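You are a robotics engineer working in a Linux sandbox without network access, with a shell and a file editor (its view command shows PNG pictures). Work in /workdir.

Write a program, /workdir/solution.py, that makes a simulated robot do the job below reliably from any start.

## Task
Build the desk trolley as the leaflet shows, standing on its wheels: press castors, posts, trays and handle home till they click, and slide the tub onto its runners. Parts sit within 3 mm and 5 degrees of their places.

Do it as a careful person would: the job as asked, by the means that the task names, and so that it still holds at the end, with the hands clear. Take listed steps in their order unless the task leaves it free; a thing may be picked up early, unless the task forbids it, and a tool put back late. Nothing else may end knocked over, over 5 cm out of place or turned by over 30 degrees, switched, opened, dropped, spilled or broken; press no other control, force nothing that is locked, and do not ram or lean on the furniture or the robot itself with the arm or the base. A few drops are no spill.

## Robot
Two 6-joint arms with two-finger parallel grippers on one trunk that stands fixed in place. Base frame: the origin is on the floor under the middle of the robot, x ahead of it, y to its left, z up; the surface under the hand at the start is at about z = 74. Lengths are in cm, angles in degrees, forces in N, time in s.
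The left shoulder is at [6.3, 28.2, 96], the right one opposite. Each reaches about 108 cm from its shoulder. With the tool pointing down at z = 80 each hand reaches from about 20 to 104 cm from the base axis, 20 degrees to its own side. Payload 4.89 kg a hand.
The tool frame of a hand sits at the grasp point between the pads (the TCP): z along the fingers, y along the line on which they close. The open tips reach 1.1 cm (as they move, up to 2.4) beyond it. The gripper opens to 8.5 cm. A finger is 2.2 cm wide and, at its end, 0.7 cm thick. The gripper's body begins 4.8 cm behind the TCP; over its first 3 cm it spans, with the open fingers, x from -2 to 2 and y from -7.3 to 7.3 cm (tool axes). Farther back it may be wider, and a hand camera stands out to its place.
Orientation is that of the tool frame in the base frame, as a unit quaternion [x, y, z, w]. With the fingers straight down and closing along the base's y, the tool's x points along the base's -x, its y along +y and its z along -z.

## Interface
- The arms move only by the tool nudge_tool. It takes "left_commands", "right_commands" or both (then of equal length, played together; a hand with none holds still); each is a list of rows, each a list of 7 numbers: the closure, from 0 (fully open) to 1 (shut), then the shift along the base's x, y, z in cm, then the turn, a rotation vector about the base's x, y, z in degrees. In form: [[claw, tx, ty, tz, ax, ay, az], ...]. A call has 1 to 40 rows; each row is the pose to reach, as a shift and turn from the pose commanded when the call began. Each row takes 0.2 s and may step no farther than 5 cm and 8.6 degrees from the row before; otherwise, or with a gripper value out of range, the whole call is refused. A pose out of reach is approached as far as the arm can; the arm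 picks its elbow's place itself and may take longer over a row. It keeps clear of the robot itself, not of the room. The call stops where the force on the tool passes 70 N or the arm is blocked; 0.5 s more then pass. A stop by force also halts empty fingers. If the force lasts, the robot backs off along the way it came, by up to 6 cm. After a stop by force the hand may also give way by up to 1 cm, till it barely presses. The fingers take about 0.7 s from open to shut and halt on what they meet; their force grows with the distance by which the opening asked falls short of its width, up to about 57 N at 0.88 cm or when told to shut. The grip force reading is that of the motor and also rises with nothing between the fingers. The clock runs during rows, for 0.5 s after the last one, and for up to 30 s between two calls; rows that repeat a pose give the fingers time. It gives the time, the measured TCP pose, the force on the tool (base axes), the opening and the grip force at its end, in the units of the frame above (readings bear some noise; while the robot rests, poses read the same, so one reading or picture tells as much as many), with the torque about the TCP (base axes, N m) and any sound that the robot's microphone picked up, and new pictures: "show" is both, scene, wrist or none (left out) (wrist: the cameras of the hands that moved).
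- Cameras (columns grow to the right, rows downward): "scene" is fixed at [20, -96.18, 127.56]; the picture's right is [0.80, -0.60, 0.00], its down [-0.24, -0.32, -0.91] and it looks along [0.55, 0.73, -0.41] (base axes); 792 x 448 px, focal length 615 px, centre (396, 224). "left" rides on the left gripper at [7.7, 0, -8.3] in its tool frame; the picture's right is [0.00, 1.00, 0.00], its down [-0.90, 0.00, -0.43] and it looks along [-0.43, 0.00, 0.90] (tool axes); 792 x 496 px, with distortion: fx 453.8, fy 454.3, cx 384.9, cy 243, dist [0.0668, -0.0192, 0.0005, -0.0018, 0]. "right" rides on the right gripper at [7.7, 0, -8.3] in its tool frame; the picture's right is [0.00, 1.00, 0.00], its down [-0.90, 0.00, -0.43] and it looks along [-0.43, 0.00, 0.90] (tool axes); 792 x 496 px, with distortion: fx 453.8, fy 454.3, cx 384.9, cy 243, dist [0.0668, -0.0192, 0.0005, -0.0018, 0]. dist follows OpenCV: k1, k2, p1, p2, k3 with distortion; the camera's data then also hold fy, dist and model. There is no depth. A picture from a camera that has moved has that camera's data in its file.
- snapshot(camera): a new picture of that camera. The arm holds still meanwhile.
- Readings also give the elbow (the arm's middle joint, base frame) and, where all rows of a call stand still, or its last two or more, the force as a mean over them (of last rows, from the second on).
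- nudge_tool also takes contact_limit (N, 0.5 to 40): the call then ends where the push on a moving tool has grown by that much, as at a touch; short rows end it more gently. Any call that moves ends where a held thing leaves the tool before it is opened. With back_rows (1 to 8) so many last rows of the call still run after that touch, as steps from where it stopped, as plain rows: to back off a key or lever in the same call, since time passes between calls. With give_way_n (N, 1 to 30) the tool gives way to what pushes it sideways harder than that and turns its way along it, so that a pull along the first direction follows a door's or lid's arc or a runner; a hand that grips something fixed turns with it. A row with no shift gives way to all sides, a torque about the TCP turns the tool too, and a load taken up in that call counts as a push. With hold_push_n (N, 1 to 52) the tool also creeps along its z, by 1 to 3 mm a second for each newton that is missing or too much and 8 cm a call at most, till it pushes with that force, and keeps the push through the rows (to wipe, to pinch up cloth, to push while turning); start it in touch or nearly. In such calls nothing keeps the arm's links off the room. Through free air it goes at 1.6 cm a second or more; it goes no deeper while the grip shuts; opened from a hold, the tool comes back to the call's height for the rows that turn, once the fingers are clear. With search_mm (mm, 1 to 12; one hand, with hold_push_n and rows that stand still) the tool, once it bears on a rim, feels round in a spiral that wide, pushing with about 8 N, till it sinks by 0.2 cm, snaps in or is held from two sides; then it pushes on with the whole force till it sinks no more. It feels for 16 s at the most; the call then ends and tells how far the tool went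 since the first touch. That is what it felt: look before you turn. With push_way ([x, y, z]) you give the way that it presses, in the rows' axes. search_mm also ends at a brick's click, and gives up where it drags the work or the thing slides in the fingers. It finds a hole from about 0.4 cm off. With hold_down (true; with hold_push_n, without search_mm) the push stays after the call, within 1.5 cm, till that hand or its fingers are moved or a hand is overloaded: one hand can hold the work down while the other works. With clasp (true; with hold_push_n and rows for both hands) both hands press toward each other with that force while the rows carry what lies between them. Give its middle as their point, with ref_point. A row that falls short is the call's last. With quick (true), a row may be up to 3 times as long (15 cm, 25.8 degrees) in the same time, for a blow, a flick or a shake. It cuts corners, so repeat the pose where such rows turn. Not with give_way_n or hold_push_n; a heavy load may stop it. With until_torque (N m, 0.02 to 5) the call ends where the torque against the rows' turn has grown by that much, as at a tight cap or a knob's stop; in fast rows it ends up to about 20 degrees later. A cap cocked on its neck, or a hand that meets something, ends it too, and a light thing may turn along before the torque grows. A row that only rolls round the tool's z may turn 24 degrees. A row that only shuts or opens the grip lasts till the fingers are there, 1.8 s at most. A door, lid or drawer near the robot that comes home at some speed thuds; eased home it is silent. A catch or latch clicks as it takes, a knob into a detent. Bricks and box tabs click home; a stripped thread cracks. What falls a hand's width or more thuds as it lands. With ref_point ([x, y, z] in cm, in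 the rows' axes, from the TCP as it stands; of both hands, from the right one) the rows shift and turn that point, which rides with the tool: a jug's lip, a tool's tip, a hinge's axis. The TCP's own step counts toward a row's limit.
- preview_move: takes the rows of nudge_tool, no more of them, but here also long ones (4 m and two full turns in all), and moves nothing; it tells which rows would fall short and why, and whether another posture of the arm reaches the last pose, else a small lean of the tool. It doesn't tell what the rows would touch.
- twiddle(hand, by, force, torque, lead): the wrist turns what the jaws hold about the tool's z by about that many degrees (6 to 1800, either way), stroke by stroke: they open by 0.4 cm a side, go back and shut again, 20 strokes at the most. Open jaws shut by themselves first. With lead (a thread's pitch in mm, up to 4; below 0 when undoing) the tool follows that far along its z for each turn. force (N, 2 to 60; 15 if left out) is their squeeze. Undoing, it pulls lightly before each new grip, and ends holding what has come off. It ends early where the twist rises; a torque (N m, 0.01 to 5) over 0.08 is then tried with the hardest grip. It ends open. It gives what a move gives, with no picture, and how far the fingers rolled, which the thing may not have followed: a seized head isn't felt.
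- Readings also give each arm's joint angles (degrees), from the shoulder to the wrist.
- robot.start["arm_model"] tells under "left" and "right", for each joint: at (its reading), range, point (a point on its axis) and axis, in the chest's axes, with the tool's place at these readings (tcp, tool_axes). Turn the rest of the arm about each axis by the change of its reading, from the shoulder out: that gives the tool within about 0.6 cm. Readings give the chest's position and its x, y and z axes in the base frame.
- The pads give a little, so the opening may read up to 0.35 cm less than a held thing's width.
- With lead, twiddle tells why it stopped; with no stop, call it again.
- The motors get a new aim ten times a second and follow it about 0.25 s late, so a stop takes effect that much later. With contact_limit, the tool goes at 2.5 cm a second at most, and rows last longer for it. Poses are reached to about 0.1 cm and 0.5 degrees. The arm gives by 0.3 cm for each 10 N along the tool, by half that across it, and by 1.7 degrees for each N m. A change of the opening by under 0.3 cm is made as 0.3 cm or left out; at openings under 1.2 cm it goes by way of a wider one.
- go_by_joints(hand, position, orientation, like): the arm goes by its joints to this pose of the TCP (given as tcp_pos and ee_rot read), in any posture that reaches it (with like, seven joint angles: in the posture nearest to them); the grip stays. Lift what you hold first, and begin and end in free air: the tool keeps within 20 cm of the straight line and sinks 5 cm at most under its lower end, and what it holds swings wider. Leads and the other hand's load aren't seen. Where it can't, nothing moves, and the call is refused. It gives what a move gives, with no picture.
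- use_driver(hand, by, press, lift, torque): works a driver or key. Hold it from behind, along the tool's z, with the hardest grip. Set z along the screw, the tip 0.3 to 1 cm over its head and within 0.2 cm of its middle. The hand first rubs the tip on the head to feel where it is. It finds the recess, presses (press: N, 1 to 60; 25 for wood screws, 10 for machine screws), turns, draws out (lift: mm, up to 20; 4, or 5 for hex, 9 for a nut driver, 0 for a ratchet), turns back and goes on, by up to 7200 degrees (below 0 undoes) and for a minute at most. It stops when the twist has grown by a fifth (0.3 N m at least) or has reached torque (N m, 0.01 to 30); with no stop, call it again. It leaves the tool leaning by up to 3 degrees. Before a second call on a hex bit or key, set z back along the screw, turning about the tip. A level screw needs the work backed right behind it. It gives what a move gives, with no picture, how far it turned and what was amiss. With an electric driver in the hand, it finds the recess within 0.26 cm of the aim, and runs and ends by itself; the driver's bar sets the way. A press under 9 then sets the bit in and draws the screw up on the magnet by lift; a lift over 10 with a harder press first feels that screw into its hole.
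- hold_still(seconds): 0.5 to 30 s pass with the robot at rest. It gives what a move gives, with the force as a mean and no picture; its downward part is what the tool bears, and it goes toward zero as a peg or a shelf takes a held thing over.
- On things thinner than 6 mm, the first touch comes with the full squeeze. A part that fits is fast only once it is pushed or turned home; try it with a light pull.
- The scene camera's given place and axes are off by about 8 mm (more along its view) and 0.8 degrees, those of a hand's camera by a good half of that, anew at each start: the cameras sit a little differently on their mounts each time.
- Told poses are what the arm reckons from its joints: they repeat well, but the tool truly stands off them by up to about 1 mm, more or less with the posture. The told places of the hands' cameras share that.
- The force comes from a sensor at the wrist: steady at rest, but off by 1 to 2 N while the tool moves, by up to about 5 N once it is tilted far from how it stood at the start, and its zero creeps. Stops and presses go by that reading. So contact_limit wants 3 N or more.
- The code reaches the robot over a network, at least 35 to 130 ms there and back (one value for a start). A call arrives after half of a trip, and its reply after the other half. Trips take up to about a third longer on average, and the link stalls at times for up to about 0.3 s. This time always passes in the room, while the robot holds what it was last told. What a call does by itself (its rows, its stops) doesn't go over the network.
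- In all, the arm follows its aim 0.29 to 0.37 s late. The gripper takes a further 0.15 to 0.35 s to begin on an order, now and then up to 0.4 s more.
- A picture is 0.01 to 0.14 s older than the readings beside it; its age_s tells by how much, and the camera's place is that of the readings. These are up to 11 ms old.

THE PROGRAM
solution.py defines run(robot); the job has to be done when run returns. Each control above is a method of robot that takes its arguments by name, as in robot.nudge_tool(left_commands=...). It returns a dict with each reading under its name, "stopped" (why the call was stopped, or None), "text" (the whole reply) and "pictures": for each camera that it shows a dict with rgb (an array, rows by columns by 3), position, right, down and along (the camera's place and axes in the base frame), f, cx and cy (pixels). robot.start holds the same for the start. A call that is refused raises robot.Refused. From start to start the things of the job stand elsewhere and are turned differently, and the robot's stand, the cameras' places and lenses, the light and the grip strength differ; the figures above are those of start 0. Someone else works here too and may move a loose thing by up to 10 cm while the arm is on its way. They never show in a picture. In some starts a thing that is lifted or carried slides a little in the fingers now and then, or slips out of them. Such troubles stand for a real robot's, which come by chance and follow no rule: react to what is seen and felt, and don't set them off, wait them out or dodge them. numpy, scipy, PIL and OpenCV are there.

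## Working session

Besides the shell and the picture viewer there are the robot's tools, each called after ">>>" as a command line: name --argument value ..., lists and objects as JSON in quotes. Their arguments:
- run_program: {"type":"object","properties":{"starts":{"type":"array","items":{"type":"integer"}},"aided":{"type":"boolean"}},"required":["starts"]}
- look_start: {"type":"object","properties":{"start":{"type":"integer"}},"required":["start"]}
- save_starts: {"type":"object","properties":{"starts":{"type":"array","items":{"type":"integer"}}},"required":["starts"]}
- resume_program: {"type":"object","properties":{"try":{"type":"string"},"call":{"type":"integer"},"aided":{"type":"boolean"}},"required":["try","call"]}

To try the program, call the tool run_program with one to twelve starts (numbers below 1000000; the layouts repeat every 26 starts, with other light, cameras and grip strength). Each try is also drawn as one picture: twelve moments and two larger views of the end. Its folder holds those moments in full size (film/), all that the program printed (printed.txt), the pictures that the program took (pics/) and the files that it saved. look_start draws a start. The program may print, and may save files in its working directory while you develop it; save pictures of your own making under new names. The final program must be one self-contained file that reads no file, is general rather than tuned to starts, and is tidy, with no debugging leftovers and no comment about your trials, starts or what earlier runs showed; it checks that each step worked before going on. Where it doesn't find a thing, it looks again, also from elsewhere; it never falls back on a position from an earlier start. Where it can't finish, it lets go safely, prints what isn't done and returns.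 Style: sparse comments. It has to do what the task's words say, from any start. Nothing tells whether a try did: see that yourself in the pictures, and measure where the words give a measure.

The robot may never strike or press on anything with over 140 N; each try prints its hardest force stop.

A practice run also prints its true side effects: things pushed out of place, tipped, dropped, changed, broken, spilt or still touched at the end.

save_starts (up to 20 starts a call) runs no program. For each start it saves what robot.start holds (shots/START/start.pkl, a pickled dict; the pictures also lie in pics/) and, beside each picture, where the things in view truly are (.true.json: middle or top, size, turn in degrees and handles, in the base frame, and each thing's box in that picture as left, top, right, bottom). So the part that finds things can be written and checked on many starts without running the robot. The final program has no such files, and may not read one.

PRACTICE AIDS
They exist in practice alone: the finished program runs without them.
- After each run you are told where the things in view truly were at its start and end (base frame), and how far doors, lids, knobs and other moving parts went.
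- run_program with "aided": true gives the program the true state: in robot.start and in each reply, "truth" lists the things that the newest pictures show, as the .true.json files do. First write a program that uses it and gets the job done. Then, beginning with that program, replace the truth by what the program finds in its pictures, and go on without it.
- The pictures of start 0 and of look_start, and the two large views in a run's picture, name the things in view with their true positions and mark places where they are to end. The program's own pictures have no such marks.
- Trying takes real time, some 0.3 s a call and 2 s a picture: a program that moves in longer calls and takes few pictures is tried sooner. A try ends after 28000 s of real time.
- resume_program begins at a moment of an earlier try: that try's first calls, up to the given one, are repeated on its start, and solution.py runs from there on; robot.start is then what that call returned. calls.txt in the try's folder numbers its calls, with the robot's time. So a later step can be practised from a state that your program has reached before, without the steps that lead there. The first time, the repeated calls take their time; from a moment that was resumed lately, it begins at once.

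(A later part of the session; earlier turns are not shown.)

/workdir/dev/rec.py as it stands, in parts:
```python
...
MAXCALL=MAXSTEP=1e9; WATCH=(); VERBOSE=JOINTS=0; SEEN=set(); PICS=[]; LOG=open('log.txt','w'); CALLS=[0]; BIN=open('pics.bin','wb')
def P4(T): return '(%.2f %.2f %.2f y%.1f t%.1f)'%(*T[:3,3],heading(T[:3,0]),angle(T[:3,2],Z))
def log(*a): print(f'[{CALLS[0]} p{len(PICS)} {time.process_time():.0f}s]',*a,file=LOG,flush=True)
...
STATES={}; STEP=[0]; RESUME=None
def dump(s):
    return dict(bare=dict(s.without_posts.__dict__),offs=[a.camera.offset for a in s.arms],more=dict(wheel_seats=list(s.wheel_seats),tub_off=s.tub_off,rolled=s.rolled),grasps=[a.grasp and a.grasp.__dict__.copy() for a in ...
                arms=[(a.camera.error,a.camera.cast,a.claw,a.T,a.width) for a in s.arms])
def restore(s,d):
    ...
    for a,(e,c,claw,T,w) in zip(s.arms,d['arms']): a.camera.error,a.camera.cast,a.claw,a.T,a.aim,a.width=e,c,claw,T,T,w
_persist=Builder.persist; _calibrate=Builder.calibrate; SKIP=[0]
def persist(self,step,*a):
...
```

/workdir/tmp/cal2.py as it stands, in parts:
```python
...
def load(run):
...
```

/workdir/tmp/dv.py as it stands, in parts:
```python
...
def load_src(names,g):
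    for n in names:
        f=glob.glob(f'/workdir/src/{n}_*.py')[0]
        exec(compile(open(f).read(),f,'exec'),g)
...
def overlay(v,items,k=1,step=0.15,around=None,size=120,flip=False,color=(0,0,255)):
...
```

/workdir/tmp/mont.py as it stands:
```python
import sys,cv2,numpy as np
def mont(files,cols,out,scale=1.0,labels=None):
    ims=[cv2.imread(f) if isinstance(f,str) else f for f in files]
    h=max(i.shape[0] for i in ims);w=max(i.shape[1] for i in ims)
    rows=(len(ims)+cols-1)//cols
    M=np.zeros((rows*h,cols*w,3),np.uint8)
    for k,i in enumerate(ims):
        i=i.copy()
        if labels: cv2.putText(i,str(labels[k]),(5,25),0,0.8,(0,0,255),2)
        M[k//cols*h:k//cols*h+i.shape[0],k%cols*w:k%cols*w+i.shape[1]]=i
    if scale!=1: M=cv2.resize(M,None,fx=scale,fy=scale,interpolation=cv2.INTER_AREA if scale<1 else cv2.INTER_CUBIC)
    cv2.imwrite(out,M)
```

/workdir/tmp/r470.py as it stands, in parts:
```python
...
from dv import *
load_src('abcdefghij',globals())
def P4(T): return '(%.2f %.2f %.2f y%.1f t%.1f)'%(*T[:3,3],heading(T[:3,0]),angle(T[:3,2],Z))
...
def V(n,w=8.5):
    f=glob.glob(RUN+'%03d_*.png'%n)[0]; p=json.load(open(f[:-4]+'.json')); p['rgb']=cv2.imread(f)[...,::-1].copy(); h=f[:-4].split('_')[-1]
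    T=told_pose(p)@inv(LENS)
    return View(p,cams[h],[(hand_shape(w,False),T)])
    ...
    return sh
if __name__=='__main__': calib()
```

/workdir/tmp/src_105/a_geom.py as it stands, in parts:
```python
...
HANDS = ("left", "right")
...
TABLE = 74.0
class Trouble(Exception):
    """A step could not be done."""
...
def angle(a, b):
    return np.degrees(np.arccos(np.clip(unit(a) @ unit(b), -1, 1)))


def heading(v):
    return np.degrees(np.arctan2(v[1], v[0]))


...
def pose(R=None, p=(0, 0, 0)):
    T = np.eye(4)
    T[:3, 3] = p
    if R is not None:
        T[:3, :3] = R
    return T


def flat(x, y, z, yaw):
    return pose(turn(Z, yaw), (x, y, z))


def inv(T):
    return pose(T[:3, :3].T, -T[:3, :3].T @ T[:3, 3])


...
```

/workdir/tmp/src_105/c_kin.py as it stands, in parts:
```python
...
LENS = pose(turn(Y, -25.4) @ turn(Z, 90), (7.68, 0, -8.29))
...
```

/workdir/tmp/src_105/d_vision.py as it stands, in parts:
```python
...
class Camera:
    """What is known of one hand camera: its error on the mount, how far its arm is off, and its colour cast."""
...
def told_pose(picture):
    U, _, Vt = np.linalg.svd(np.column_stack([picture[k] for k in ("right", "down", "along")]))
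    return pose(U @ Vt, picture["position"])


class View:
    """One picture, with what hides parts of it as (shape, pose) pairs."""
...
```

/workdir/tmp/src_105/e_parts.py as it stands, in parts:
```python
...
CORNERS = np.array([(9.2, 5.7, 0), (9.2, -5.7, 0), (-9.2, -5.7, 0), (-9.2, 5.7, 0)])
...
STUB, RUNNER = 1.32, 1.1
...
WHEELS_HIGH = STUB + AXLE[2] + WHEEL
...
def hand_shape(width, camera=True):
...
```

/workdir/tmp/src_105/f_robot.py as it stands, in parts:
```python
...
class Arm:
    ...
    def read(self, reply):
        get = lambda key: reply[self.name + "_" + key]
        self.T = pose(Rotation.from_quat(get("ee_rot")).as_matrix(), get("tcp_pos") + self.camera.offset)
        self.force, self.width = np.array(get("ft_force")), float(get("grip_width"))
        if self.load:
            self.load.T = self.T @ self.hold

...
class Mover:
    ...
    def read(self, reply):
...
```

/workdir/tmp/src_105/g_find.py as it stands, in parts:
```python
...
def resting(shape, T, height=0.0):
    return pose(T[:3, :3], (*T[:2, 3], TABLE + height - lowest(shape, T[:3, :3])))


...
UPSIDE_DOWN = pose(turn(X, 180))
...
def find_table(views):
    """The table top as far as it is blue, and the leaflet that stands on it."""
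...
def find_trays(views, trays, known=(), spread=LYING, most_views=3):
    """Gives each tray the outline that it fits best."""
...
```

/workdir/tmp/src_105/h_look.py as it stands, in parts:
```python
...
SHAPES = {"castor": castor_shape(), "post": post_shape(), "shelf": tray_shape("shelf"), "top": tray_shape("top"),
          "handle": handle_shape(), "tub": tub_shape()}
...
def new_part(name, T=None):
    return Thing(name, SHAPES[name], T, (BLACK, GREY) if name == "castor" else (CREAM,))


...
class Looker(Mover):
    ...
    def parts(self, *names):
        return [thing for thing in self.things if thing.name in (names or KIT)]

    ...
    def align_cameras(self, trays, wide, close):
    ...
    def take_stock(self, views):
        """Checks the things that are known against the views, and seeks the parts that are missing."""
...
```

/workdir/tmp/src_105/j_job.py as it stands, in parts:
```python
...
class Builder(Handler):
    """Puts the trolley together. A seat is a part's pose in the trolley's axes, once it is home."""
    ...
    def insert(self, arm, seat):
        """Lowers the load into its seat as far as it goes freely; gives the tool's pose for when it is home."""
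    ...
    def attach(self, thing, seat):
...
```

```bash
cd /workdir; cat src/d_vision.py; sed -n 1,157p src/e_parts.py
```

```text
# ---------------------------------------------------------------- pictures

OTHER, BLUE, CREAM, WOOD, BLACK, GREY, HIDDEN = range(7)


class Camera:
    """What is known of one hand camera: its error on the mount, how far its arm is off, and its colour cast."""

    def __init__(self):
        self.error, self.offset = np.eye(4), np.zeros(3)
        self.cast = None


def told_pose(picture):
    U, _, Vt = np.linalg.svd(np.column_stack([picture[k] for k in ("right", "down", "along")]))
    return pose(U @ Vt, picture["position"])


class View:
    """One picture, with what hides parts of it as (shape, pose) pairs."""

    def __init__(self, picture, camera, screens=()):
        self.camera, self.screens = camera, list(screens)
        self.told = told_pose(picture)
        self.f = np.array([picture["f"], picture.get("fy", picture["f"])])
        self.centre = np.array([picture["cx"], picture["cy"]])
        self.dist = np.array(picture.get("dist", np.zeros(5)), float)
        self.rgb = np.array(picture["rgb"], np.uint8)
        self.size = np.array(self.rgb.shape[1::-1])
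        self.label = self._classify(cv2.GaussianBlur(self.rgb.astype(np.float32), (0, 0), 1.0))
        self._shown = None, None

    def _classify(self, rgb):
        r, g, b = np.moveaxis(np.log(rgb + 4), 2, 0)
        warm, green, light = r - b, g - (r + b) / 2, rgb.mean(2)
        table = (warm < -0.35) & (np.abs(green) < 0.18) & (light > 35)
        if table.mean() > 0.08:
            self.camera.cast = np.median(warm[table]) + 0.63, np.median(green[table]) - 0.04
        cast = self.camera.cast or (0.0, 0.0)
        warm, green = warm - cast[0], green - cast[1]
        level = np.median(light[table]) if table.mean() > 0.08 else np.percentile(light, 60)
        label = np.full(light.shape, OTHER, np.uint8)
        plain = np.abs(green - 0.05) < 0.2
        label[plain & (np.abs(warm) < 0.33)] = GREY
        label[plain & (warm < -0.3)] = BLUE
        label[(warm > 0.1) & (warm < 0.62) & (green > 0.19 * warm) & (green < 0.3)] = CREAM
        label[(warm > 0.42) & (green <= 0.19 * warm) & (green > -0.1)] = WOOD
        label[(light < 0.62 * level) & (np.abs(warm + 0.02) < 0.26) & (np.abs(green) < 0.11)] = BLACK
        return label

    @property
    def T(self):
        return shifted(self.told, self.camera.offset) @ self.camera.error

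    @property
    def eye(self):
        return self.T[:3, 3]

    @functools.lru_cache(10)
    def image(self, colours):
        """The smoothed picture or, with colours, their mask."""
        if not colours:
            return cv2.GaussianBlur(self.rgb.astype(np.float32), (0, 0), 0.7)
        worth = [1 if kind in colours else 0.5 * (kind == GREY and CREAM in colours) for kind in range(HIDDEN)]
        return cv2.GaussianBlur(np.float32(worth)[self.label], (0, 0), 1.2)

    def project(self, P):
        back = inv(self.T).astype(P.dtype)
        x, y, depth = back[:3, :3] @ P.T + back[:3, 3:]
        depth = np.maximum(depth, 1e-3)
        x, y = (x / depth).clip(-1.5, 1.5), (y / depth).clip(-1.5, 1.5)
        r2 = x * x + y * y
        (k1, k2, p1, p2, k3), (fx, fy), (cx, cy) = self.dist.tolist(), self.f.tolist(), self.centre.tolist()
        near = np.minimum(r2, 1.6)
        gain = 1 + near * (k1 + near * (k2 + near * k3)) + 2 * p1 * y + 2 * p2 * x
        return np.column_stack([(x * gain + p2 * r2) * fx + cx, (y * gain + p1 * r2) * fy + cy])

    def rays(self, uv):
        K = np.array([[self.f[0], 0, self.centre[0]], [0, self.f[1], self.centre[1]], [0, 0, 1]])
        xy = cv2.undistortPoints(np.array(uv, float).reshape(-1, 1, 2), K, self.dist).reshape(-1, 2)
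        return np.column_stack([xy, np.ones(len(xy))]) @ self.T[:3, :3].T

    def within(self, uv, margin=3):
        u, v = uv.T
        return (u > margin) & (v > margin) & (u < self.size[0] - 1 - margin) & (v < self.size[1] - 1 - margin)

    def shown(self):
        """The labels, with the hands blanked out."""
        if self._shown[0] is not self.camera.error:
            w, h = self.size // 8
            ends = self.eye + 70 * self.rays(np.mgrid[:h, :w][::-1].reshape(2, -1).T * 8 + 3.5)
            hidden = np.zeros(len(ends), bool)
            for shape, T in self.screens:
                hidden |= shape.hides(apply(inv(T), self.eye), apply(inv(T), ends), 0.3)
            hidden = np.kron(hidden.reshape(h, w), np.ones((8, 8), bool))
            label = self.label.copy()
            label[:8 * h, :8 * w][hidden] = HIDDEN
            self._shown = self.camera.error, label
        return self._shown[1]

    def sees(self, P, others=()):
        seen = self.within(self.project(P))
        for shape, T in self.screens + list(others):
            back = inv(T)
            seen[seen] = ~shape.hides(apply(back, self.eye), apply(back, P[seen]))
        return seen


def sample(image, uv):
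    shape = uv.shape[:-1]
    uv = uv.reshape(-1, 2).astype(np.float32)
    uv = np.concatenate([uv, np.zeros((-len(uv) % 1000 or 1000 * (len(uv) == 0), 2), np.float32)])
    out = cv2.remap(image, uv.reshape(-1, 1000, 2), None, cv2.INTER_LINEAR, borderMode=cv2.BORDER_REPLICATE)
    return out.reshape(len(uv), -1)[:int(np.prod(shape))].reshape(shape + image.shape[2:])


def edge_slopes(view, shape, T, reach, colours, others):
    """How the picture changes across the shape's edges, by half pixels. With colours: their mask, at the outline."""
    eye = apply(inv(T), view.eye)
    P, along, weight = shape.edges(eye, max(0.12, np.linalg.norm(eye) / 90))
    seen = view.sees(apply(T, P), others)
    P, along, weight = P[seen], along[seen], weight[seen]
    side = unit(np.cross(along, P - eye))
    if colours:
        near = [shape.hides(eye, eye + 3 * (P + 0.12 * k * side - eye)) for k in (-1, 1)]
        side = side * np.where(near[0], 1, -1)[:, None]
        P, along, side, weight = (k[near[0] != near[1]] for k in (P, along, side, np.ones(len(P))))
    W = apply(T, P)
    uv = view.project(W)
    tangent = unit(view.project(apply(T, P + 0.01 * along)) - uv)
    normal = tangent[:, ::-1] * (1, -1)
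    normal *= np.where(((view.project(apply(T, P + 0.01 * side)) - uv) * normal).sum(1) < 0, -1, 1)[:, None]
    s = np.arange(-reach - 1.5, reach + 1.75, 0.5)
    spots = uv[:, None] + s[:, None] * normal[:, None]
    profile = sum(sample(view.image(colours), spots + k * tangent[:, None]) for k in (-1.3, 0, 1.3)) / 3
    slope = profile[:, :-4] - profile[:, 4:]
    slope = slope / 0.2 if colours else np.linalg.norm(slope, axis=2) / (4 + 0.03 * profile[:, 2:-2].mean(2))
    before, middle, after = slope[:, :-2], slope[:, 1:-1], slope[:, 2:]
    peaks = np.where((middle >= before) & (middle > after) & (middle > 1), middle, 0)
    return P, normal, weight, peaks, s[3:-3] + 0.25 * (after - before) / np.maximum(2 * middle - before - after, 1e-6)


def match_edges(view, shape, T, reach, colours=None, others=()):
    """Pairs the shape's edges with the picture's."""
    P, normal, weight, peaks, offsets = edge_slopes(view, shape, T, reach, colours, others)
    nearness = np.exp(-0.7 * np.linspace(-1, 1, peaks.shape[1]) ** 2)
    pick = np.arange(len(P)), (np.sqrt(peaks.clip(0, 8)) * nearness).argmax(1)
    target = (view.project(apply(T, P)) * normal).sum(1) + np.where(peaks[pick] > 0, offsets[pick], 0)
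    return P, normal, target, weight, (peaks[pick] / 3).clip(0, 1)


def rates(view, fit, P, normal):
    """How fast edge points cross the picture as the fit moves, and as the camera does."""
    W, R = apply(fit.T, P), view.T[:3, :3]
    Q = (W - view.eye) @ R
    dQ = normal * view.f / Q[:, 2:]
    dQ = np.column_stack([dQ, -(dQ * Q[:, :2]).sum(1) / Q[:, 2]])
    dW = dQ @ R.T
    return np.hstack([dW, np.cross(W - apply(fit.T, fit.pivot), dW)]) @ fit.basis, -np.hstack([dQ, np.cross(Q, dQ)])


class Fit:
    """A shape whose pose is sought. spread holds its leeway: shifts (cm), then turns (degrees), in axes."""

    def __init__(self, shape, T, spread, colours=(CREAM,), axes=None, pivot=(0, 0, 0)):
        self.shape, self.T, self.colours, self.pivot = shape, T.copy(), colours, np.array(pivot, float)
        axes = np.eye(3) if axes is None else axes
        scale = np.concatenate([spread[:3], np.radians(spread[3:])])
        self.basis = np.kron(np.eye(2), axes) * scale
        self.gone = np.zeros(6)
        self.score = self.evidence = 0.0

    def at(self, T):
        fit = copy.copy(self)
        fit.T, fit.gone = T, np.zeros(6)
        return fit

    def step(self, x):
        move = self.basis @ x
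        self.T = shifted(swung(self.T, cv2.Rodrigues(move[3:])[0], apply(self.T, self.pivot)), move[:3])
        self.gone += x
        return self


COARSE = ((16, True), (10, True), (6, True), (4, False), (3, False), (2, False), (2, False))
FINE = COARSE[3:]
CLOSE = ((6, False),) + FINE
SCORE = lambda fit: fit.score


def adjust(views, fits, plan=COARSE, cameras=(), others=()):
    """Moves the fits, and the given cameras on their mounts, till the edges agree with the views."""
    bodies = list(fits) + list(cameras)
    n = 6 * len(bodies)
    for reach, outline in plan:
        pairs = []
        for view in views:
            for k, fit in enumerate(fits):
                if view in getattr(fit, "views", views):
                    rest = list(others) + [(f.shape, f.T) for f in fits
                                           if f is not fit and view in getattr(f, "views", views)]
                    pairs.append((view, k) + match_edges(view, fit.shape, fit.T, reach,
                                                         fit.colours if outline else None, rest))
        for sweep in range(3):
            H = np.eye(n)
            g = -np.concatenate([b.gone for b in bodies])
            tally = np.zeros((len(fits), 2))
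            for view, k, P, normal, target, weight, strength in pairs:
                miss = target - (view.project(apply(fits[k].T, P)) * normal).sum(1)
                J = np.zeros((len(P), n))
                J[:, 6 * k:6 * k + 6], by_camera = rates(view, fits[k], P, normal)
                for j, mount in enumerate(cameras, len(fits)):
                    if mount.camera is view.camera:
                        J[:, 6 * j:6 * j + 6] = by_camera @ mount.seen_from(view)
                width = max(0.7, reach * 0.4 / (1 + 0.5 * sweep))
                w = weight * strength / (1 + (miss / width) ** 2) ** 2 / (2.0 * width) ** 2
                H += J.T @ (J * w[:, None])
                g += J.T @ (w * miss)
                tally[k] += (weight * (strength > 0) * np.exp(-(miss / 1.5) ** 2)).sum(), weight.sum()
            x = np.linalg.solve(H, g)
            for j, body in enumerate(bodies):
                body.step(x[6 * j:6 * j + 6])
    for fit, (agreeing, total) in zip(fits, tally):
        fit.score, fit.evidence = agreeing / (total + 5), (agreeing - 0.45 * total) / len(views)
    return fits[0]


def scan(views, fit, others, most=4):
    """The likeliest few poses within the fit's leeway, since edges that run side by side can mislead one."""
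    J, weights, answers, grid = [], [], [], np.linspace(-1.5, 1.5, 121)
    for view, colours in itertools.product(views, (None, fit.colours)):
        scale = view.f[0] / max(np.linalg.norm(apply(fit.T, fit.shape.middle) - view.eye), 10)
        P, normal, weight, peaks, _ = edge_slopes(view, fit.shape, fit.T, round(1.5 * scale), colours, others)
        columns = np.rint(np.linspace(0, peaks.shape[1] - 1, len(grid))).astype(int)
        answers.append(maximum_filter1d((peaks / 5).clip(0, 1), 2)[:, columns])
        J.append(rates(view, fit, P, normal)[0] / scale / (grid[1] - grid[0]))
        weights.append(weight)
    J, weights, answers = (np.concatenate(k).astype(np.float32) for k in (J, weights, answers))
    random, x = np.random.default_rng(0), np.zeros((1, 6))
    for scatter, blur, count in ((1.4, 8, 5000), (0.5, 5, 3000), (0.25, 3.5, 2000), (0.12, 3, 1500)):
        x = np.vstack([x, x[random.integers(len(x), size=count)] + random.normal(0, scatter, (count, 6))])
        near = answers.copy()
        for k in range(-2 * int(blur), 2 * int(blur) + 1):
            np.maximum(near, np.roll(answers, k, 1) * math.exp(-(k / blur) ** 2), out=near)
        near[:, [0, -1]] = 0
        merit = []
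        for batch in np.array_split(x.astype(np.float32), count // 100):
            columns = (batch @ J.T + len(grid) / 2).clip(0, len(grid) - 1).astype(np.int32)
            merit.append(near.ravel()[columns + len(grid) * np.arange(len(J), dtype=np.int32)] @ weights)
        x = x[np.argsort(0.003 * (x * x).sum(1) - np.concatenate(merit) / (weights.sum() + 1))[:count // 25]]
    chosen = []
    for candidate in x:
        if len(chosen) < most and all(np.abs(J @ (candidate - other)).max(initial=0) > 8 for other in chosen):
            chosen.append(candidate)
    return [fit.at(fit.T).step(candidate).T for candidate in chosen]


def refit(views, fit, others=(), plan=COARSE):
    """The best fit from several starts."""
    tried = lambda T, plan: adjust(views, [fit.at(T)], plan, others=others)
    return max([tried(fit.T, plan)] + [tried(T, FINE) for T in scan(views, fit, others)], key=SCORE)


def register(views, fits, others=(), pinned=1):
    """Fits a part and the trolley to each other. All but the first views may shift, as the arms' readings do."""
    part, trolley = fits
    part = refit(views, part, [*others, (trolley.shape, trolley.T)])
    trolley = refit(views, trolley, [*others, (part.shape, part.T)])
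    fits = [fit.at(fit.T) for fit in (part, trolley)]
    adjust(views, fits, FINE, loosened(views[pinned:]), others)
    return fits


def loosened(views):
    """Gives each view a mount of its own."""
    for view in views:
        view.camera = copy.copy(view.camera)
    return [Mount(view.camera, (0.2, 0.2, 0.2), 0.2) for view in views]


class Mount:
    """A camera's place on its mount, as something to adjust."""

    def __init__(self, camera, shifts=(0.6, 0.6, 1.0), degrees=0.7):
        self.camera = camera
        self.basis = np.diag([*shifts] + [np.radians(degrees)] * 3)
        self.gone = np.zeros(6)

    def seen_from(self, view):
        return self.basis

    def step(self, x):
        move = self.basis @ x
        self.camera.error = self.camera.error @ pose(cv2.Rodrigues(move[3:])[0], move[:3])
        self.gone += x


class Offset(Mount):
    """How far a camera's arm stands off its readings, as something to adjust."""

    def __init__(self, camera):
        super().__init__(camera, (0.15, 0.15, 0.15), 0.0)

    def seen_from(self, view):
        return np.kron(np.eye(2), view.T[:3, :3].T) @ self.basis

    def step(self, x):
        self.camera.offset = self.camera.offset + self.basis[:3] @ x
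        self.gone += x
# ---------------------------------------------------------------- the parts

CORNERS = np.array([(9.2, 5.7, 0), (9.2, -5.7, 0), (-9.2, -5.7, 0), (-9.2, 5.7, 0)])
WALL_X, WALL_Y, WALL, RIM, FLOOR = 10.34, 6.85, 0.64, 2.6, 0.55
STUB, RUNNER = 1.32, 1.1
STEM, WHEEL, WHEEL_WIDTH = 1.1, 1.425, 2.68
AXLE = np.array([0.885, 0, 2.34])
POST, SPIGOT, TIER = 8.55, 1.15, 10.11
WHEELS_HIGH = STUB + AXLE[2] + WHEEL
BAR = np.array([2.37, 0, 4.71])
TUB_RIM, TUB_WALL, TUB_HANGS, TUB_SAG = 3.6, 5.84, 0.55, 3.3


def tray_shape(kind):
    """A tray, open side up, from the middle of its underside."""
    s = Shape().box((0.3 - WALL_X, 0.3 - WALL_Y, 0.03), (WALL_X - 0.3, WALL_Y - 0.3, FLOOR), 0)
    for k in (-1, 1):
        for out, far, along in ((k * X, WALL_X, 4.15 * Y), (k * Y, WALL_Y, 7.65 * X)):
            foot, top = far * out, (RIM - 0.03) * Z
            s.box(foot + 0.03 * (Z - out) - 1.08 * along, foot - (WALL - 0.03) * out + top - 0.03 * Z + 1.08 * along, 0)
            for edge, inward in ((foot, Z - out), (foot + top, -Z - out), (foot + top - WALL * out, out - Z)):
                s.rounded(edge - along, edge + along, inward, 0.12)
            s.line(foot - WALL * out + FLOOR * Z - along, foot - WALL * out + FLOOR * Z + along, 0.2)
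        if kind == "top":
            s.box((k * 7.1, -6.2, 0), (k * 6.8, 6.2, -RUNNER), 0.5)
            s.box((k * 6.8, -6.2, -0.8), (k * 5.98, 6.2, -RUNNER), 0.5)
    for c in CORNERS:
        s.rod(c, c + RIM * Z, 1.43, caps=(0, 0)).ring(c, Z, 1.42).ring(c + RIM * Z, Z, 1.41)
        if kind != "top" or c[0] > 0:
            s.ring(c + RIM * Z, Z, 0.8, 3)
        if kind == "base":
            s.rod(c, c - STUB * Z, 0.82, caps=(0.3, 1)).ring(c - STUB * Z, Z, 0.384, 3)
        else:
            s.ring(c, Z, 1.0, 2)
    return s


@functools.cache
def castor_shape():
    """From the seat of its collar, with the stem toward -z."""
    s = Shape().rod(-STEM * Z, 0 * Z, 0.38, 3, (1, 0)).rod(0 * Z, 0.34 * Z, 0.735, 2)
    s.rod(0.34 * Z, 1.3 * Z, 0.69, 3, (0, 0), r_end=0.6)
    s.rod(AXLE - 1.33 * Y, AXLE + 1.33 * Y, WHEEL, caps=(1.5, 1.5))
    s.rod((0.92, -1.32, 2.22), (0.92, 1.32, 2.22), 1.52, caps=(0.3, 0.3))
    return s.ring(AXLE - 1.33 * Y, Y, 0.956, 2).ring(AXLE + 1.33 * Y, Y, 0.956, 2)


@functools.cache
def post_shape():
    """From its shoulder, with the spigot toward -z."""
    s = Shape().rod(0 * Z, POST * Z, 1.01, caps=(1, 0)).rod(-SPIGOT * Z, 0 * Z, 0.8, caps=(1, 0))
    return s.ring(POST * Z, Z, 0.98).ring(POST * Z, Z, 0.8, 2)


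def about_axle(degrees):
    return swung(np.eye(4), turn(Y, degrees), AXLE)


LEG = np.array([(0, 5.7, 1.1), (0, 5.7, 2.19), (1.41, 5.7, 3.99), (2.13, 5.26, 4.53), (2.37, 4.44, 4.71)])


@functools.cache
def handle_shape():
    """From between the seats of its collars, with the pegs toward -z, leaning toward +x."""
    s = Shape().rod(LEG[-1], LEG[-1] @ MIRROR, 0.8, caps=(0, 0))
    for leg in (LEG, LEG @ MIRROR):
        seat = leg[0] * (1, 1, 0)
        s.rod(seat, leg[0], 1.02, caps=(1, 0.5)).rod(seat - 1.13 * Z, seat, 0.8, caps=(1, 0))
        for a, b in zip(leg, leg[1:]):
            s.rod(a, b, 0.8, caps=(0, 0))
    return s


@functools.cache
def tub_shape(rim=1.0):
    """From the middle of its underside; the flanges toward +-x ride on the runners. rim weighs their edges."""
    s, top, under = Shape().box((-5.35, -5.3, 0.03), (5.35, 5.3, 0.5), 0), TUB_RIM * Z, (TUB_RIM - 0.23) * Z
    flange, mouth, body = np.array([(6.6, 6.2, 0), (5.69, 5.64, 0), (5.89, TUB_WALL, 0)])
    for k in (-1, 1):
        for out, along in ((k * X, Y), (k * Y, X)):
            s.box((flange - 0.03) * (out - along) + under + 0.02 * Z,
                  mouth * out + (flange - 0.03) * along + top - 0.02 * Z, 0)
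            s.box((body - 0.03) * out - (body - 1.0) * along + 0.5 * Z, mouth * out + (body - 1.0) * along + under, 0)
            for size, z, inward, r in ((flange, top, -Z - out, 0.08), (flange, under, Z - out, 0.08),
                                       (mouth, top, out - Z, 0.05)):
                s.rounded(size * (out - along) + z, size * (out + along) + z, inward, r, rim, 0)
            s.rounded(body * (out - 0.82 * along), body * (out + 0.82 * along), Z - out, 0.56, 2, 0)
        for out in np.array([(k, -1, 0), (k, 1, 0)]):
            s.rounded(body * out + 0.5 * Z, body * out + under, -out, 1.08, 3, 0)
            s.box((body - 1.2) * out + 0.3 * Z, (body - 0.36) * out + under, 0)
    return s


def fingertip(width):
    """How far the tips reach beyond the TCP at this opening."""
    return 2.35 - 5.7 * (1 - np.sqrt(1 - (max(width / 2 - 0.55, 0) / 5.7) ** 2))


@functools.cache
def hand_shape(width, camera=True):
    s, tip, gap = Shape(), fingertip(width), width / 2
    for k in (-1, 1):
        s.box((-1.1, k * gap, tip - 3.75), (1.1, k * (gap + 0.7), tip))
        s.box((-0.7, k * (gap + 0.5), tip - 3.75), (0.7, k * (gap + 1.35), tip - 0.6))
        s.box((-1.4, k * (gap + 0.1), tip - 5.6), (1.4, k * (gap + 2.8), tip - 3.7))
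        s.rod((0, k * (gap + 2.0), tip - 4.8), (0, k * (4.9 + 0.08 * width), -7.2 - 0.25 * width), 1.2)
        s.rod((0, k * (gap + 0.9), tip - 5.0), (0, k * 1.3, -8), 1.1)
    s.box((-2, -4.2, -10.5), (2, 4.2, -4.9)).rod(-22 * Z, -10 * Z, 4.0).box((-5.4, -1.7, -12), (-2.9, 1.7, -8.2))
    if camera:
        s.box((6.0, -1.9, -11.7), (10.1, 1.9, -7.8)).rod((3.5, 0, -12.3), (7.5, 0, -10.3), 0.9)
    return s


@functools.cache
def filling(shape, least):
    return shape.balls(least)


class Thing:
    def __init__(self, name, shape, T=None, colours=(CREAM,)):
        self.name, self.T, self.colours = name, T, colours
        self.reshape(shape)

    def reshape(self, shape):
        self.shape, self.bounds = shape, shape.bounds()
        self.crate = Shape().box(*self.bounds, 0)

    @property
    def balls(self):
        return filling(self.shape, 0.5)

    @property
    def core(self):
        return filling(self.shape, 0.8)[:, :3]

    @property
    def body(self):
        return self.shape, self.T

    @property
    def middle(self):
        return apply(self.T, (self.bounds[0] + self.bounds[1]) / 2)

    def corners(self, grow=0.0):
        return apply(self.T, list(itertools.product(*zip(self.bounds[0] - grow, self.bounds[1] + grow))))

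    def fit(self, spread, **more):
        return Fit(self.shape, self.T, spread, self.colours, **more)

    def distance(self, P, within=np.inf):
        """Signed distances; those beyond within are only bounded from below."""
        P = apply(inv(self.T), P)
        d = np.maximum(self.bounds[0] - P, P - self.bounds[1]).max(-1)
        near = d < within
        if near.any():
            d[near] = self.shape.distance(P[near])
        return d
```

```bash
cd /workdir; ls runs/105_start497/pics/*.png | xargs -n1 basename | sort -n | awk -F_ '$1<75 || ($1>440 && $1<520)' | tr '\n' ' '; echo; cat tmp/dv.py | head -60; sed -n 1,140p src/f_robot.py
```

```text
000_left.png 000_right.png 000_scene.png 003_right.png 006_right.png 008_right.png 010_right.png 013_right.png 015_right.png 019_left.png 022_left.png 024_left.png 026_left.png 029_left.png 031_left.png 033_left.png 036_left.png 038_left.png 041_left.png 043_left.png 046_left.png 048_left.png 052_right.png 055_right.png 057_right.png 060_right.png 062_right.png 065_right.png 067_right.png 070_right.png 072_right.png 447_left.png 450_left.png 466_left.png 470_right.png 484_right.png 487_right.png 489_right.png 491_right.png 493_right.png 495_right.png 499_left.png 501_left.png 503_left.png 505_left.png 507_left.png 509_left.png 512_right.png 514_right.png 516_right.png 
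import sys,pickle,glob,json,os
sys.path.insert(0,'/workdir/tmp')
from mont import mont
def load_src(names,g):
    for n in names:
        f=glob.glob(f'/workdir/src/{n}_*.py')[0]
        exec(compile(open(f).read(),f,'exec'),g)
import numpy as np, cv2
np.set_printoptions(precision=3,suppress=True,linewidth=160)
def overlay(v,items,k=1,step=0.15,around=None,size=120,flip=False,color=(0,0,255)):
    im=cv2.resize(np.clip(v.rgb.astype(np.float32)[...,::-1]*1.15,0,255).astype(np.uint8),None,fx=k,fy=k,interpolation=cv2.INTER_CUBIC)
    for sh,T in items:
        Ti=np.linalg.inv(T)
        P,_,_=sh.edges(Ti[:3,:3]@v.eye+Ti[:3,3],step)
        for u in v.project(P@T[:3,:3].T+T[:3,3]):
            x,y=int(round((u[0]+.5)*k-.5)),int(round((u[1]+.5)*k-.5))
            if 0<=x<im.shape[1] and 0<=y<im.shape[0]: im[y:y+1+(k>2),x:x+1+(k>2)]=color
    if around is not None:
        c=v.project(np.array([around],float))[0]*k
        im=cv2.getRectSubPix(im,(int(size*k),int(size*k)),(round(c[0])-.5,round(c[1])-.5))
    return im[::-1,::-1].copy() if flip else im
PAL=np.array([(0,128,0),(255,120,0),(150,255,255),(0,80,200),(0,0,0),(200,200,200)],np.uint8)
def fit_dims(G,make,p0,views,Ts,its=6,reach=2,fixed=(),others=()):
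    """fit shape parameters by finite differences of edge positions"""
    p=dict(p0); keys=[k for k in p if k not in fixed]
    for it in range(its):
        JJ=[];rr=[];ww=[]
        sh=make(**p)
        alt=[make(**{**p,k:p[k]+0.01}) for k in keys]
        from scipy.spatial import cKDTree
        for v in views:
          for T in Ts:
            P,n,t,w,s=G['match_edges'](v,sh,T,reach,None,others)
            if len(P)==0: continue
            uv=v.project(G['apply'](T,P)); miss=t-(uv*n).sum(1)
            eye=G['apply'](G['inv'](T),v.eye); J=[]
            for a in alt:
                P2,al,_=a.edges(eye,0.03)
                d,i=cKDTree(P2).query(P)
                Q=P2[i]+al[i]*((P-P2[i])*al[i]).sum(1)[:,None]
                j=((v.project(G['apply'](T,Q))-uv)*n).sum(1)/0.01
                J.append(np.where(d<0.04,j,0))
            JJ.append(np.array(J).T); rr.append(miss); ww.append(w*s/(1+(miss/(reach/2.5))**2)**2)
        J,r,w=np.vstack(JJ),np.concatenate(rr),np.concatenate(ww)
        x=np.linalg.solve(J.T@(J*w[:,None])+np.eye(len(keys))*300,J.T@(w*r))
        for k,d in zip(keys,x): p[k]+=d
    return p
# ---------------------------------------------------------------- moving

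OPEN = 8.5
TRUNK = 22.8, 30
KNUCKLES = np.array([(0, 5.7, -8.5, 1.2), (0, -5.7, -8.5, 1.2), (0, 0, -12.8, 4.0), (0, 0, -9, 4.0),
                     (8, 0, -9.8, -2.2)])
FOREARM_END = 7.9
LINK_RADII = np.array([8.9, 5.7, 6.7, 5.7, 5.4])
LINK, ALONG = portions(np.array([5, 1, 7, 3, 3]))
ALONG = ALONG + 0.5 / np.bincount(LINK)[LINK, None]
LINK_BALLS = np.eye(6)[LINK] * (1 - ALONG) + np.eye(6)[LINK + 1] * ALONG


def backed(T, by):
    return shifted(T, -by * T[:3, 2])


def off_trunk(corners):
    return np.maximum(corners[:, -1, 0] - TRUNK[0], np.abs(corners[:, -1, 1]) - TRUNK[1])


def carried(points, poses):
    return points[:, :3] @ poses[:, :3, :3].transpose(0, 2, 1) + poses[:, None, :3, 3]


def off_itself(poses, corners):
    """How far the wrist keeps from the trunk, and the hand from its own forearm."""
    fold = np.linalg.norm(carried(KNUCKLES, poses) - corners[:, None, 3], axis=2) - KNUCKLES[:, 3] - FOREARM_END
    return np.minimum(fold.min(1), off_trunk(corners))


def nearest(P, r, things, care):
    """For each set of balls, its least distance from the things, up to care."""
    lo, hi = (P - r[:, None]).min(1), (P + r[:, None]).max(1)
    least = np.full(len(P), float(care))
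    for thing in things:
        corners = thing.corners()
        near = ((lo < corners.max(0) + care) & (hi > corners.min(0) - care)).all(1)
        if near.any():
            least[near] = np.minimum(least[near], (thing.distance(P[near], r + care) - r).min(1))
    return least


def room_for(thing, poses, things, care=3.0):
    others = [other for other in things if other is not thing]
    return nearest(carried(thing.balls, np.asarray(poses)), thing.balls[:, 3], others, care)


class Arm:
    def __init__(self, name):
        self.name, self.side = name, 1 if name == "left" else -1
        self.camera = Camera()
        self.claw, self.aim, self.short = 0.0, None, False
        self.grasp = self.load = self.hold = self.lay = None
        self.held_width = self.swing = 0.0

    def read(self, reply):
        get = lambda key: reply[self.name + "_" + key]
        self.T = pose(Rotation.from_quat(get("ee_rot")).as_matrix(), get("tcp_pos") + self.camera.offset)
        self.force, self.width = np.array(get("ft_force")), float(get("grip_width"))
        if self.load:
            self.load.T = self.T @ self.hold

    @property
    def gap(self):
        return round(max(self.width, 0.0), 1)

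    @property
    def shoulder(self):
        return SHOULDER * (1, -self.side, 1)

    @property
    def rest(self):
        return pose(leaning(-10 * self.side, 10), (46, 46 * self.side, 104))

    def bearing(self, point):
        return heading(point - self.shoulder)

    def reaches(self, poses):
        return leeway(joints(self.side, poses)) >= 0

    def strain(self, poses):
        """A cost that grows toward the arm's limits, and is infinite at them."""
        q = joints(self.side, poses)
        spare = np.minimum(leeway(q), 6 * off_itself(np.asarray(poses), skeleton(self.side, q)[1]))
        return np.where(spare > 2, np.maximum(1 - spare / 15, 0) ** 2, np.inf)

    def things(self, T=None, width=None):
        """The hand and the links as things in the other arm's way."""
        T = self.T if T is None else T
        points = skeleton(self.side, joints(self.side, [T]))[1][0]
        links = Shape()
        for a, b, r in zip(points, points[1:], LINK_RADII):
            links.rod(a - 0.85 * r * unit(b - a), b + 0.85 * r * unit(b - a), r)
        return [Thing("hand", hand_shape(self.gap if width is None else width), T), Thing("links", links, np.eye(4))]


class Mover:
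    """The two arms among the things on the table."""

    def __init__(self, robot):
        self.robot = robot
        self.left, self.right = self.arms = [Arm(name) for name in HANDS]
        self.things = []
        self.snapped = False
        self.random = np.random.default_rng(1)
        self.read(robot.start)
        for arm in self.arms:
            arm.aim = arm.T

    def other(self, arm):
        return self.right if arm is self.left else self.left

    def read(self, reply):
        for arm in self.arms:
            arm.read(reply)
        self.snapped |= any(line.startswith("heard") and ("snap" in line or "click" in line)
                            for line in reply["text"].split("\n"))
        for arm in self.arms:
            if arm.load and arm.width < 0.6 * arm.held_width:
                name, arm.load = arm.load.name, None
                raise Trouble(f"the {name} slipped out of the fingers")

    def pause(self):
        self.read(self.robot.hold_still(seconds=0.5))

    def look(self, arm):
        picture = self.robot.snapshot(camera=arm.name)["pictures"][arm.name]
        screens = [(hand_shape(arm.gap, False), arm.T)] + [thing.body for thing in self.other(arm).things()]
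        return View(picture, arm.camera, screens)

    def follow(self, arm, poses, **options):
        """Runs through the poses; gives the reason if it was stopped."""
        poses = list(poses)
        while poses:
            rows = []
            for T in poses[:40]:
                row = np.hstack([arm.claw, T[:3, 3] - arm.aim[:3, 3], turn_vector(T[:3, :3] @ arm.aim[:3, :3].T)])
                if rows and (np.linalg.norm(row[4:] - rows[-1][4:]) > 8.4 or np.linalg.norm(row[4:]) > 150):
                    break
```

```bash
cd /workdir/tmp; cat > r497.py <<'E'
import sys; sys.path.insert(0,'/workdir/tmp')
from dv import *
load_src('abcdefghij',globals())
def P4(T): return '(%.2f %.2f %.2f y%.1f t%.1f)'%(*T[:3,3],heading(T[:3,0]),angle(T[:3,2],Z))
RUN='/workdir/runs/105_start497/pics/'
cams={h:Camera() for h in HANDS}
def V(n,w=8.5):
    f=glob.glob(RUN+'%03d_*.png'%n)[0]; p=json.load(open(f[:-4]+'.json')); p['rgb']=cv2.imread(f)[...,::-1].copy(); h=f[:-4].split('_')[-1]
    T=told_pose(p)@inv(LENS)
    return View(p,cams[h],[(hand_shape(w,False),T)])
class R: 
    start={h+'_'+k:v for h,sd in (('left',1),('right',-1)) for k,v in dict(ee_rot=[0,1,0,0],tcp_pos=[46,46*sd,104],ft_force=[0,0,0],grip_width=8.5).items()}|{'text':''}
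def calib():
    s=Builder(R)
    for a in s.arms: a.camera=cams[a.name]
    trays=[s.trolley,new_part('shelf'),new_part('top')]
    wide=[V(n) for n in (3,6,8,10,13,15,19,22,24,26,29,31)]
    found=find_trays(wide,trays,(),[0.6,0.6,0.8,0.05,0.05,4],1)
    for t,f in zip(trays,found): t.T=resting(t.shape,f.T); print(t.name,P4(t.T),f.score)
    close=[V(n) for n in (33,36,38,41,43,46,48,52,55,57,60,62,65,67)]
    s.align_cameras(trays,wide,close)
    s.table,s.leaflet=find_table(wide); s.things=[s.table,s.leaflet,s.trolley]
    s.take_stock(wide+close)
    for t in s.things: print(t.name,P4(t.T))
    return s
if __name__=='__main__':
    s=calib()
    src=open('/workdir/dev/rec.py').read(); i=src.index('def dump'); j=src.index('_persist=')
    STEP=[6]; exec(src[i:j])
    pickle.dump(dump(s),open('s497_0.pkl','wb'))
E
time python3 r497.py
```

```text
base (81.28 -6.56 76.61 y90.3 t180.0) 0.8011543162532223
shelf (90.76 33.64 74.01 y41.7 t0.0) 0.8285912573241493
top (91.38 -41.15 75.10 y-17.0 t0.0) 0.8735742025787079
table (0.00 0.00 0.00 y0.0 t0.0)
leaflet (103.80 -7.60 74.00 y0.0 t28.0)
base (81.47 -6.46 76.59 y90.0 t179.9)
shelf (90.91 33.79 74.01 y41.4 t0.0)
top (92.06 -40.97 75.12 y-16.8 t0.0)
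tub (69.77 -49.93 73.99 y83.5 t0.0)
holder (68.59 31.06 74.01 y83.6 t0.0)
post (70.24 23.37 75.81 y0.0 t0.0)
post (64.88 24.00 75.81 y0.0 t0.0)
post (70.78 28.29 75.81 y-0.0 t0.0)
post (65.47 28.99 75.81 y-0.0 t0.0)
post (71.32 33.28 75.81 y-0.0 t0.0)
post (66.03 34.07 75.80 y-0.0 t0.0)
post (71.87 38.18 75.79 y-0.0 t0.0)
post (66.54 38.93 75.81 y0.0 t0.0)
holder (69.46 -26.74 74.02 y90.0 t0.0)
holder (71.99 10.55 74.04 y0.1 t0.0)
handle (97.72 0.28 76.55 y163.2 t133.9)
castor (69.51 -17.72 74.94 y-14.3 t51.4)
castor (94.34 -25.24 75.01 y-105.7 t52.6)
castor (73.91 -25.12 75.48 y-2.6 t35.6)
castor (63.15 -5.81 74.86 y136.1 t50.9)
real	0m20.215s
user	0m22.344s
sys	0m0.271s
```

```bash
cd /workdir/tmp; cat > r497b.py <<'E'
from r497 import *
import time
src=open('/workdir/dev/rec.py').read(); i=src.index('def dump'); j=src.index('_persist=')
STEP=[6]; exec(src[i:j])
def state():
    s=Builder(R)
    for a in s.arms: a.camera=cams[a.name]
    restore(s,pickle.load(open('s497_0.pkl','rb')))
    for c,t in zip(CORNERS,s.parts('castor')):
        s.attach(t,flat(*c[:2],-STUB,heading(np.sign(c)))@UPSIDE_DOWN)
    s.trolley.T=flat(79,-6.5,TABLE+WHEELS_HIGH,90); s.upset=s.calibrated=True
    return s
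if __name__=='__main__':
    s=state()
    views=[V(n) for n in (484,487,489,491,493,495,499,501,503,505,507,509)]
    def ex(t): print('examine',t.name,P4(t.T)); raise Trouble('x')
    s.examine=ex
    t=time.process_time(); s.take_stock(views); print(time.process_time()-t)
    for t in s.things: print(t.name,P4(t.T))
    pickle.dump(dump(s),open('s497_1.pkl','wb'))
    ims=[overlay(v,[(SHAPES['post'],pose(None,(81.3,-4.7,80.8)))],2,around=(81,-5,83),size=200) for v in views]
    cv2.imwrite('a.png',np.vstack([np.hstack(ims[k:k+4]) for k in (0,4,8)]))
E
python3 r497b.py
```

```text
examine post (91.90 -66.40 75.01 y0.0 t90.0)
16.158249117
table (0.00 0.00 0.00 y0.0 t0.0)
leaflet (103.80 -7.60 74.00 y0.0 t28.0)
base (78.39 -6.50 79.14 y90.5 t0.1)
shelf (90.92 33.79 74.00 y41.4 t0.0)
top (92.05 -40.98 75.12 y-16.8 t0.0)
tub (69.78 -49.95 74.03 y83.7 t0.0)
holder (68.58 31.03 74.00 y83.5 t0.0)
post (64.87 23.98 75.82 y-1.4 t0.0)
post (70.80 28.30 75.82 y0.0 t0.0)
post (65.46 29.01 75.81 y-0.1 t0.0)
post (71.35 33.29 75.81 y0.0 t0.0)
post (66.03 33.92 75.81 y1.2 t0.0)
post (71.92 38.28 75.82 y1.4 t0.0)
post (66.56 38.93 75.81 y-0.7 t0.0)
holder (69.50 -26.75 74.02 y89.7 t0.0)
holder (71.89 10.52 74.02 y0.1 t0.0)
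handle (87.78 -60.04 76.54 y101.6 t133.3)
```

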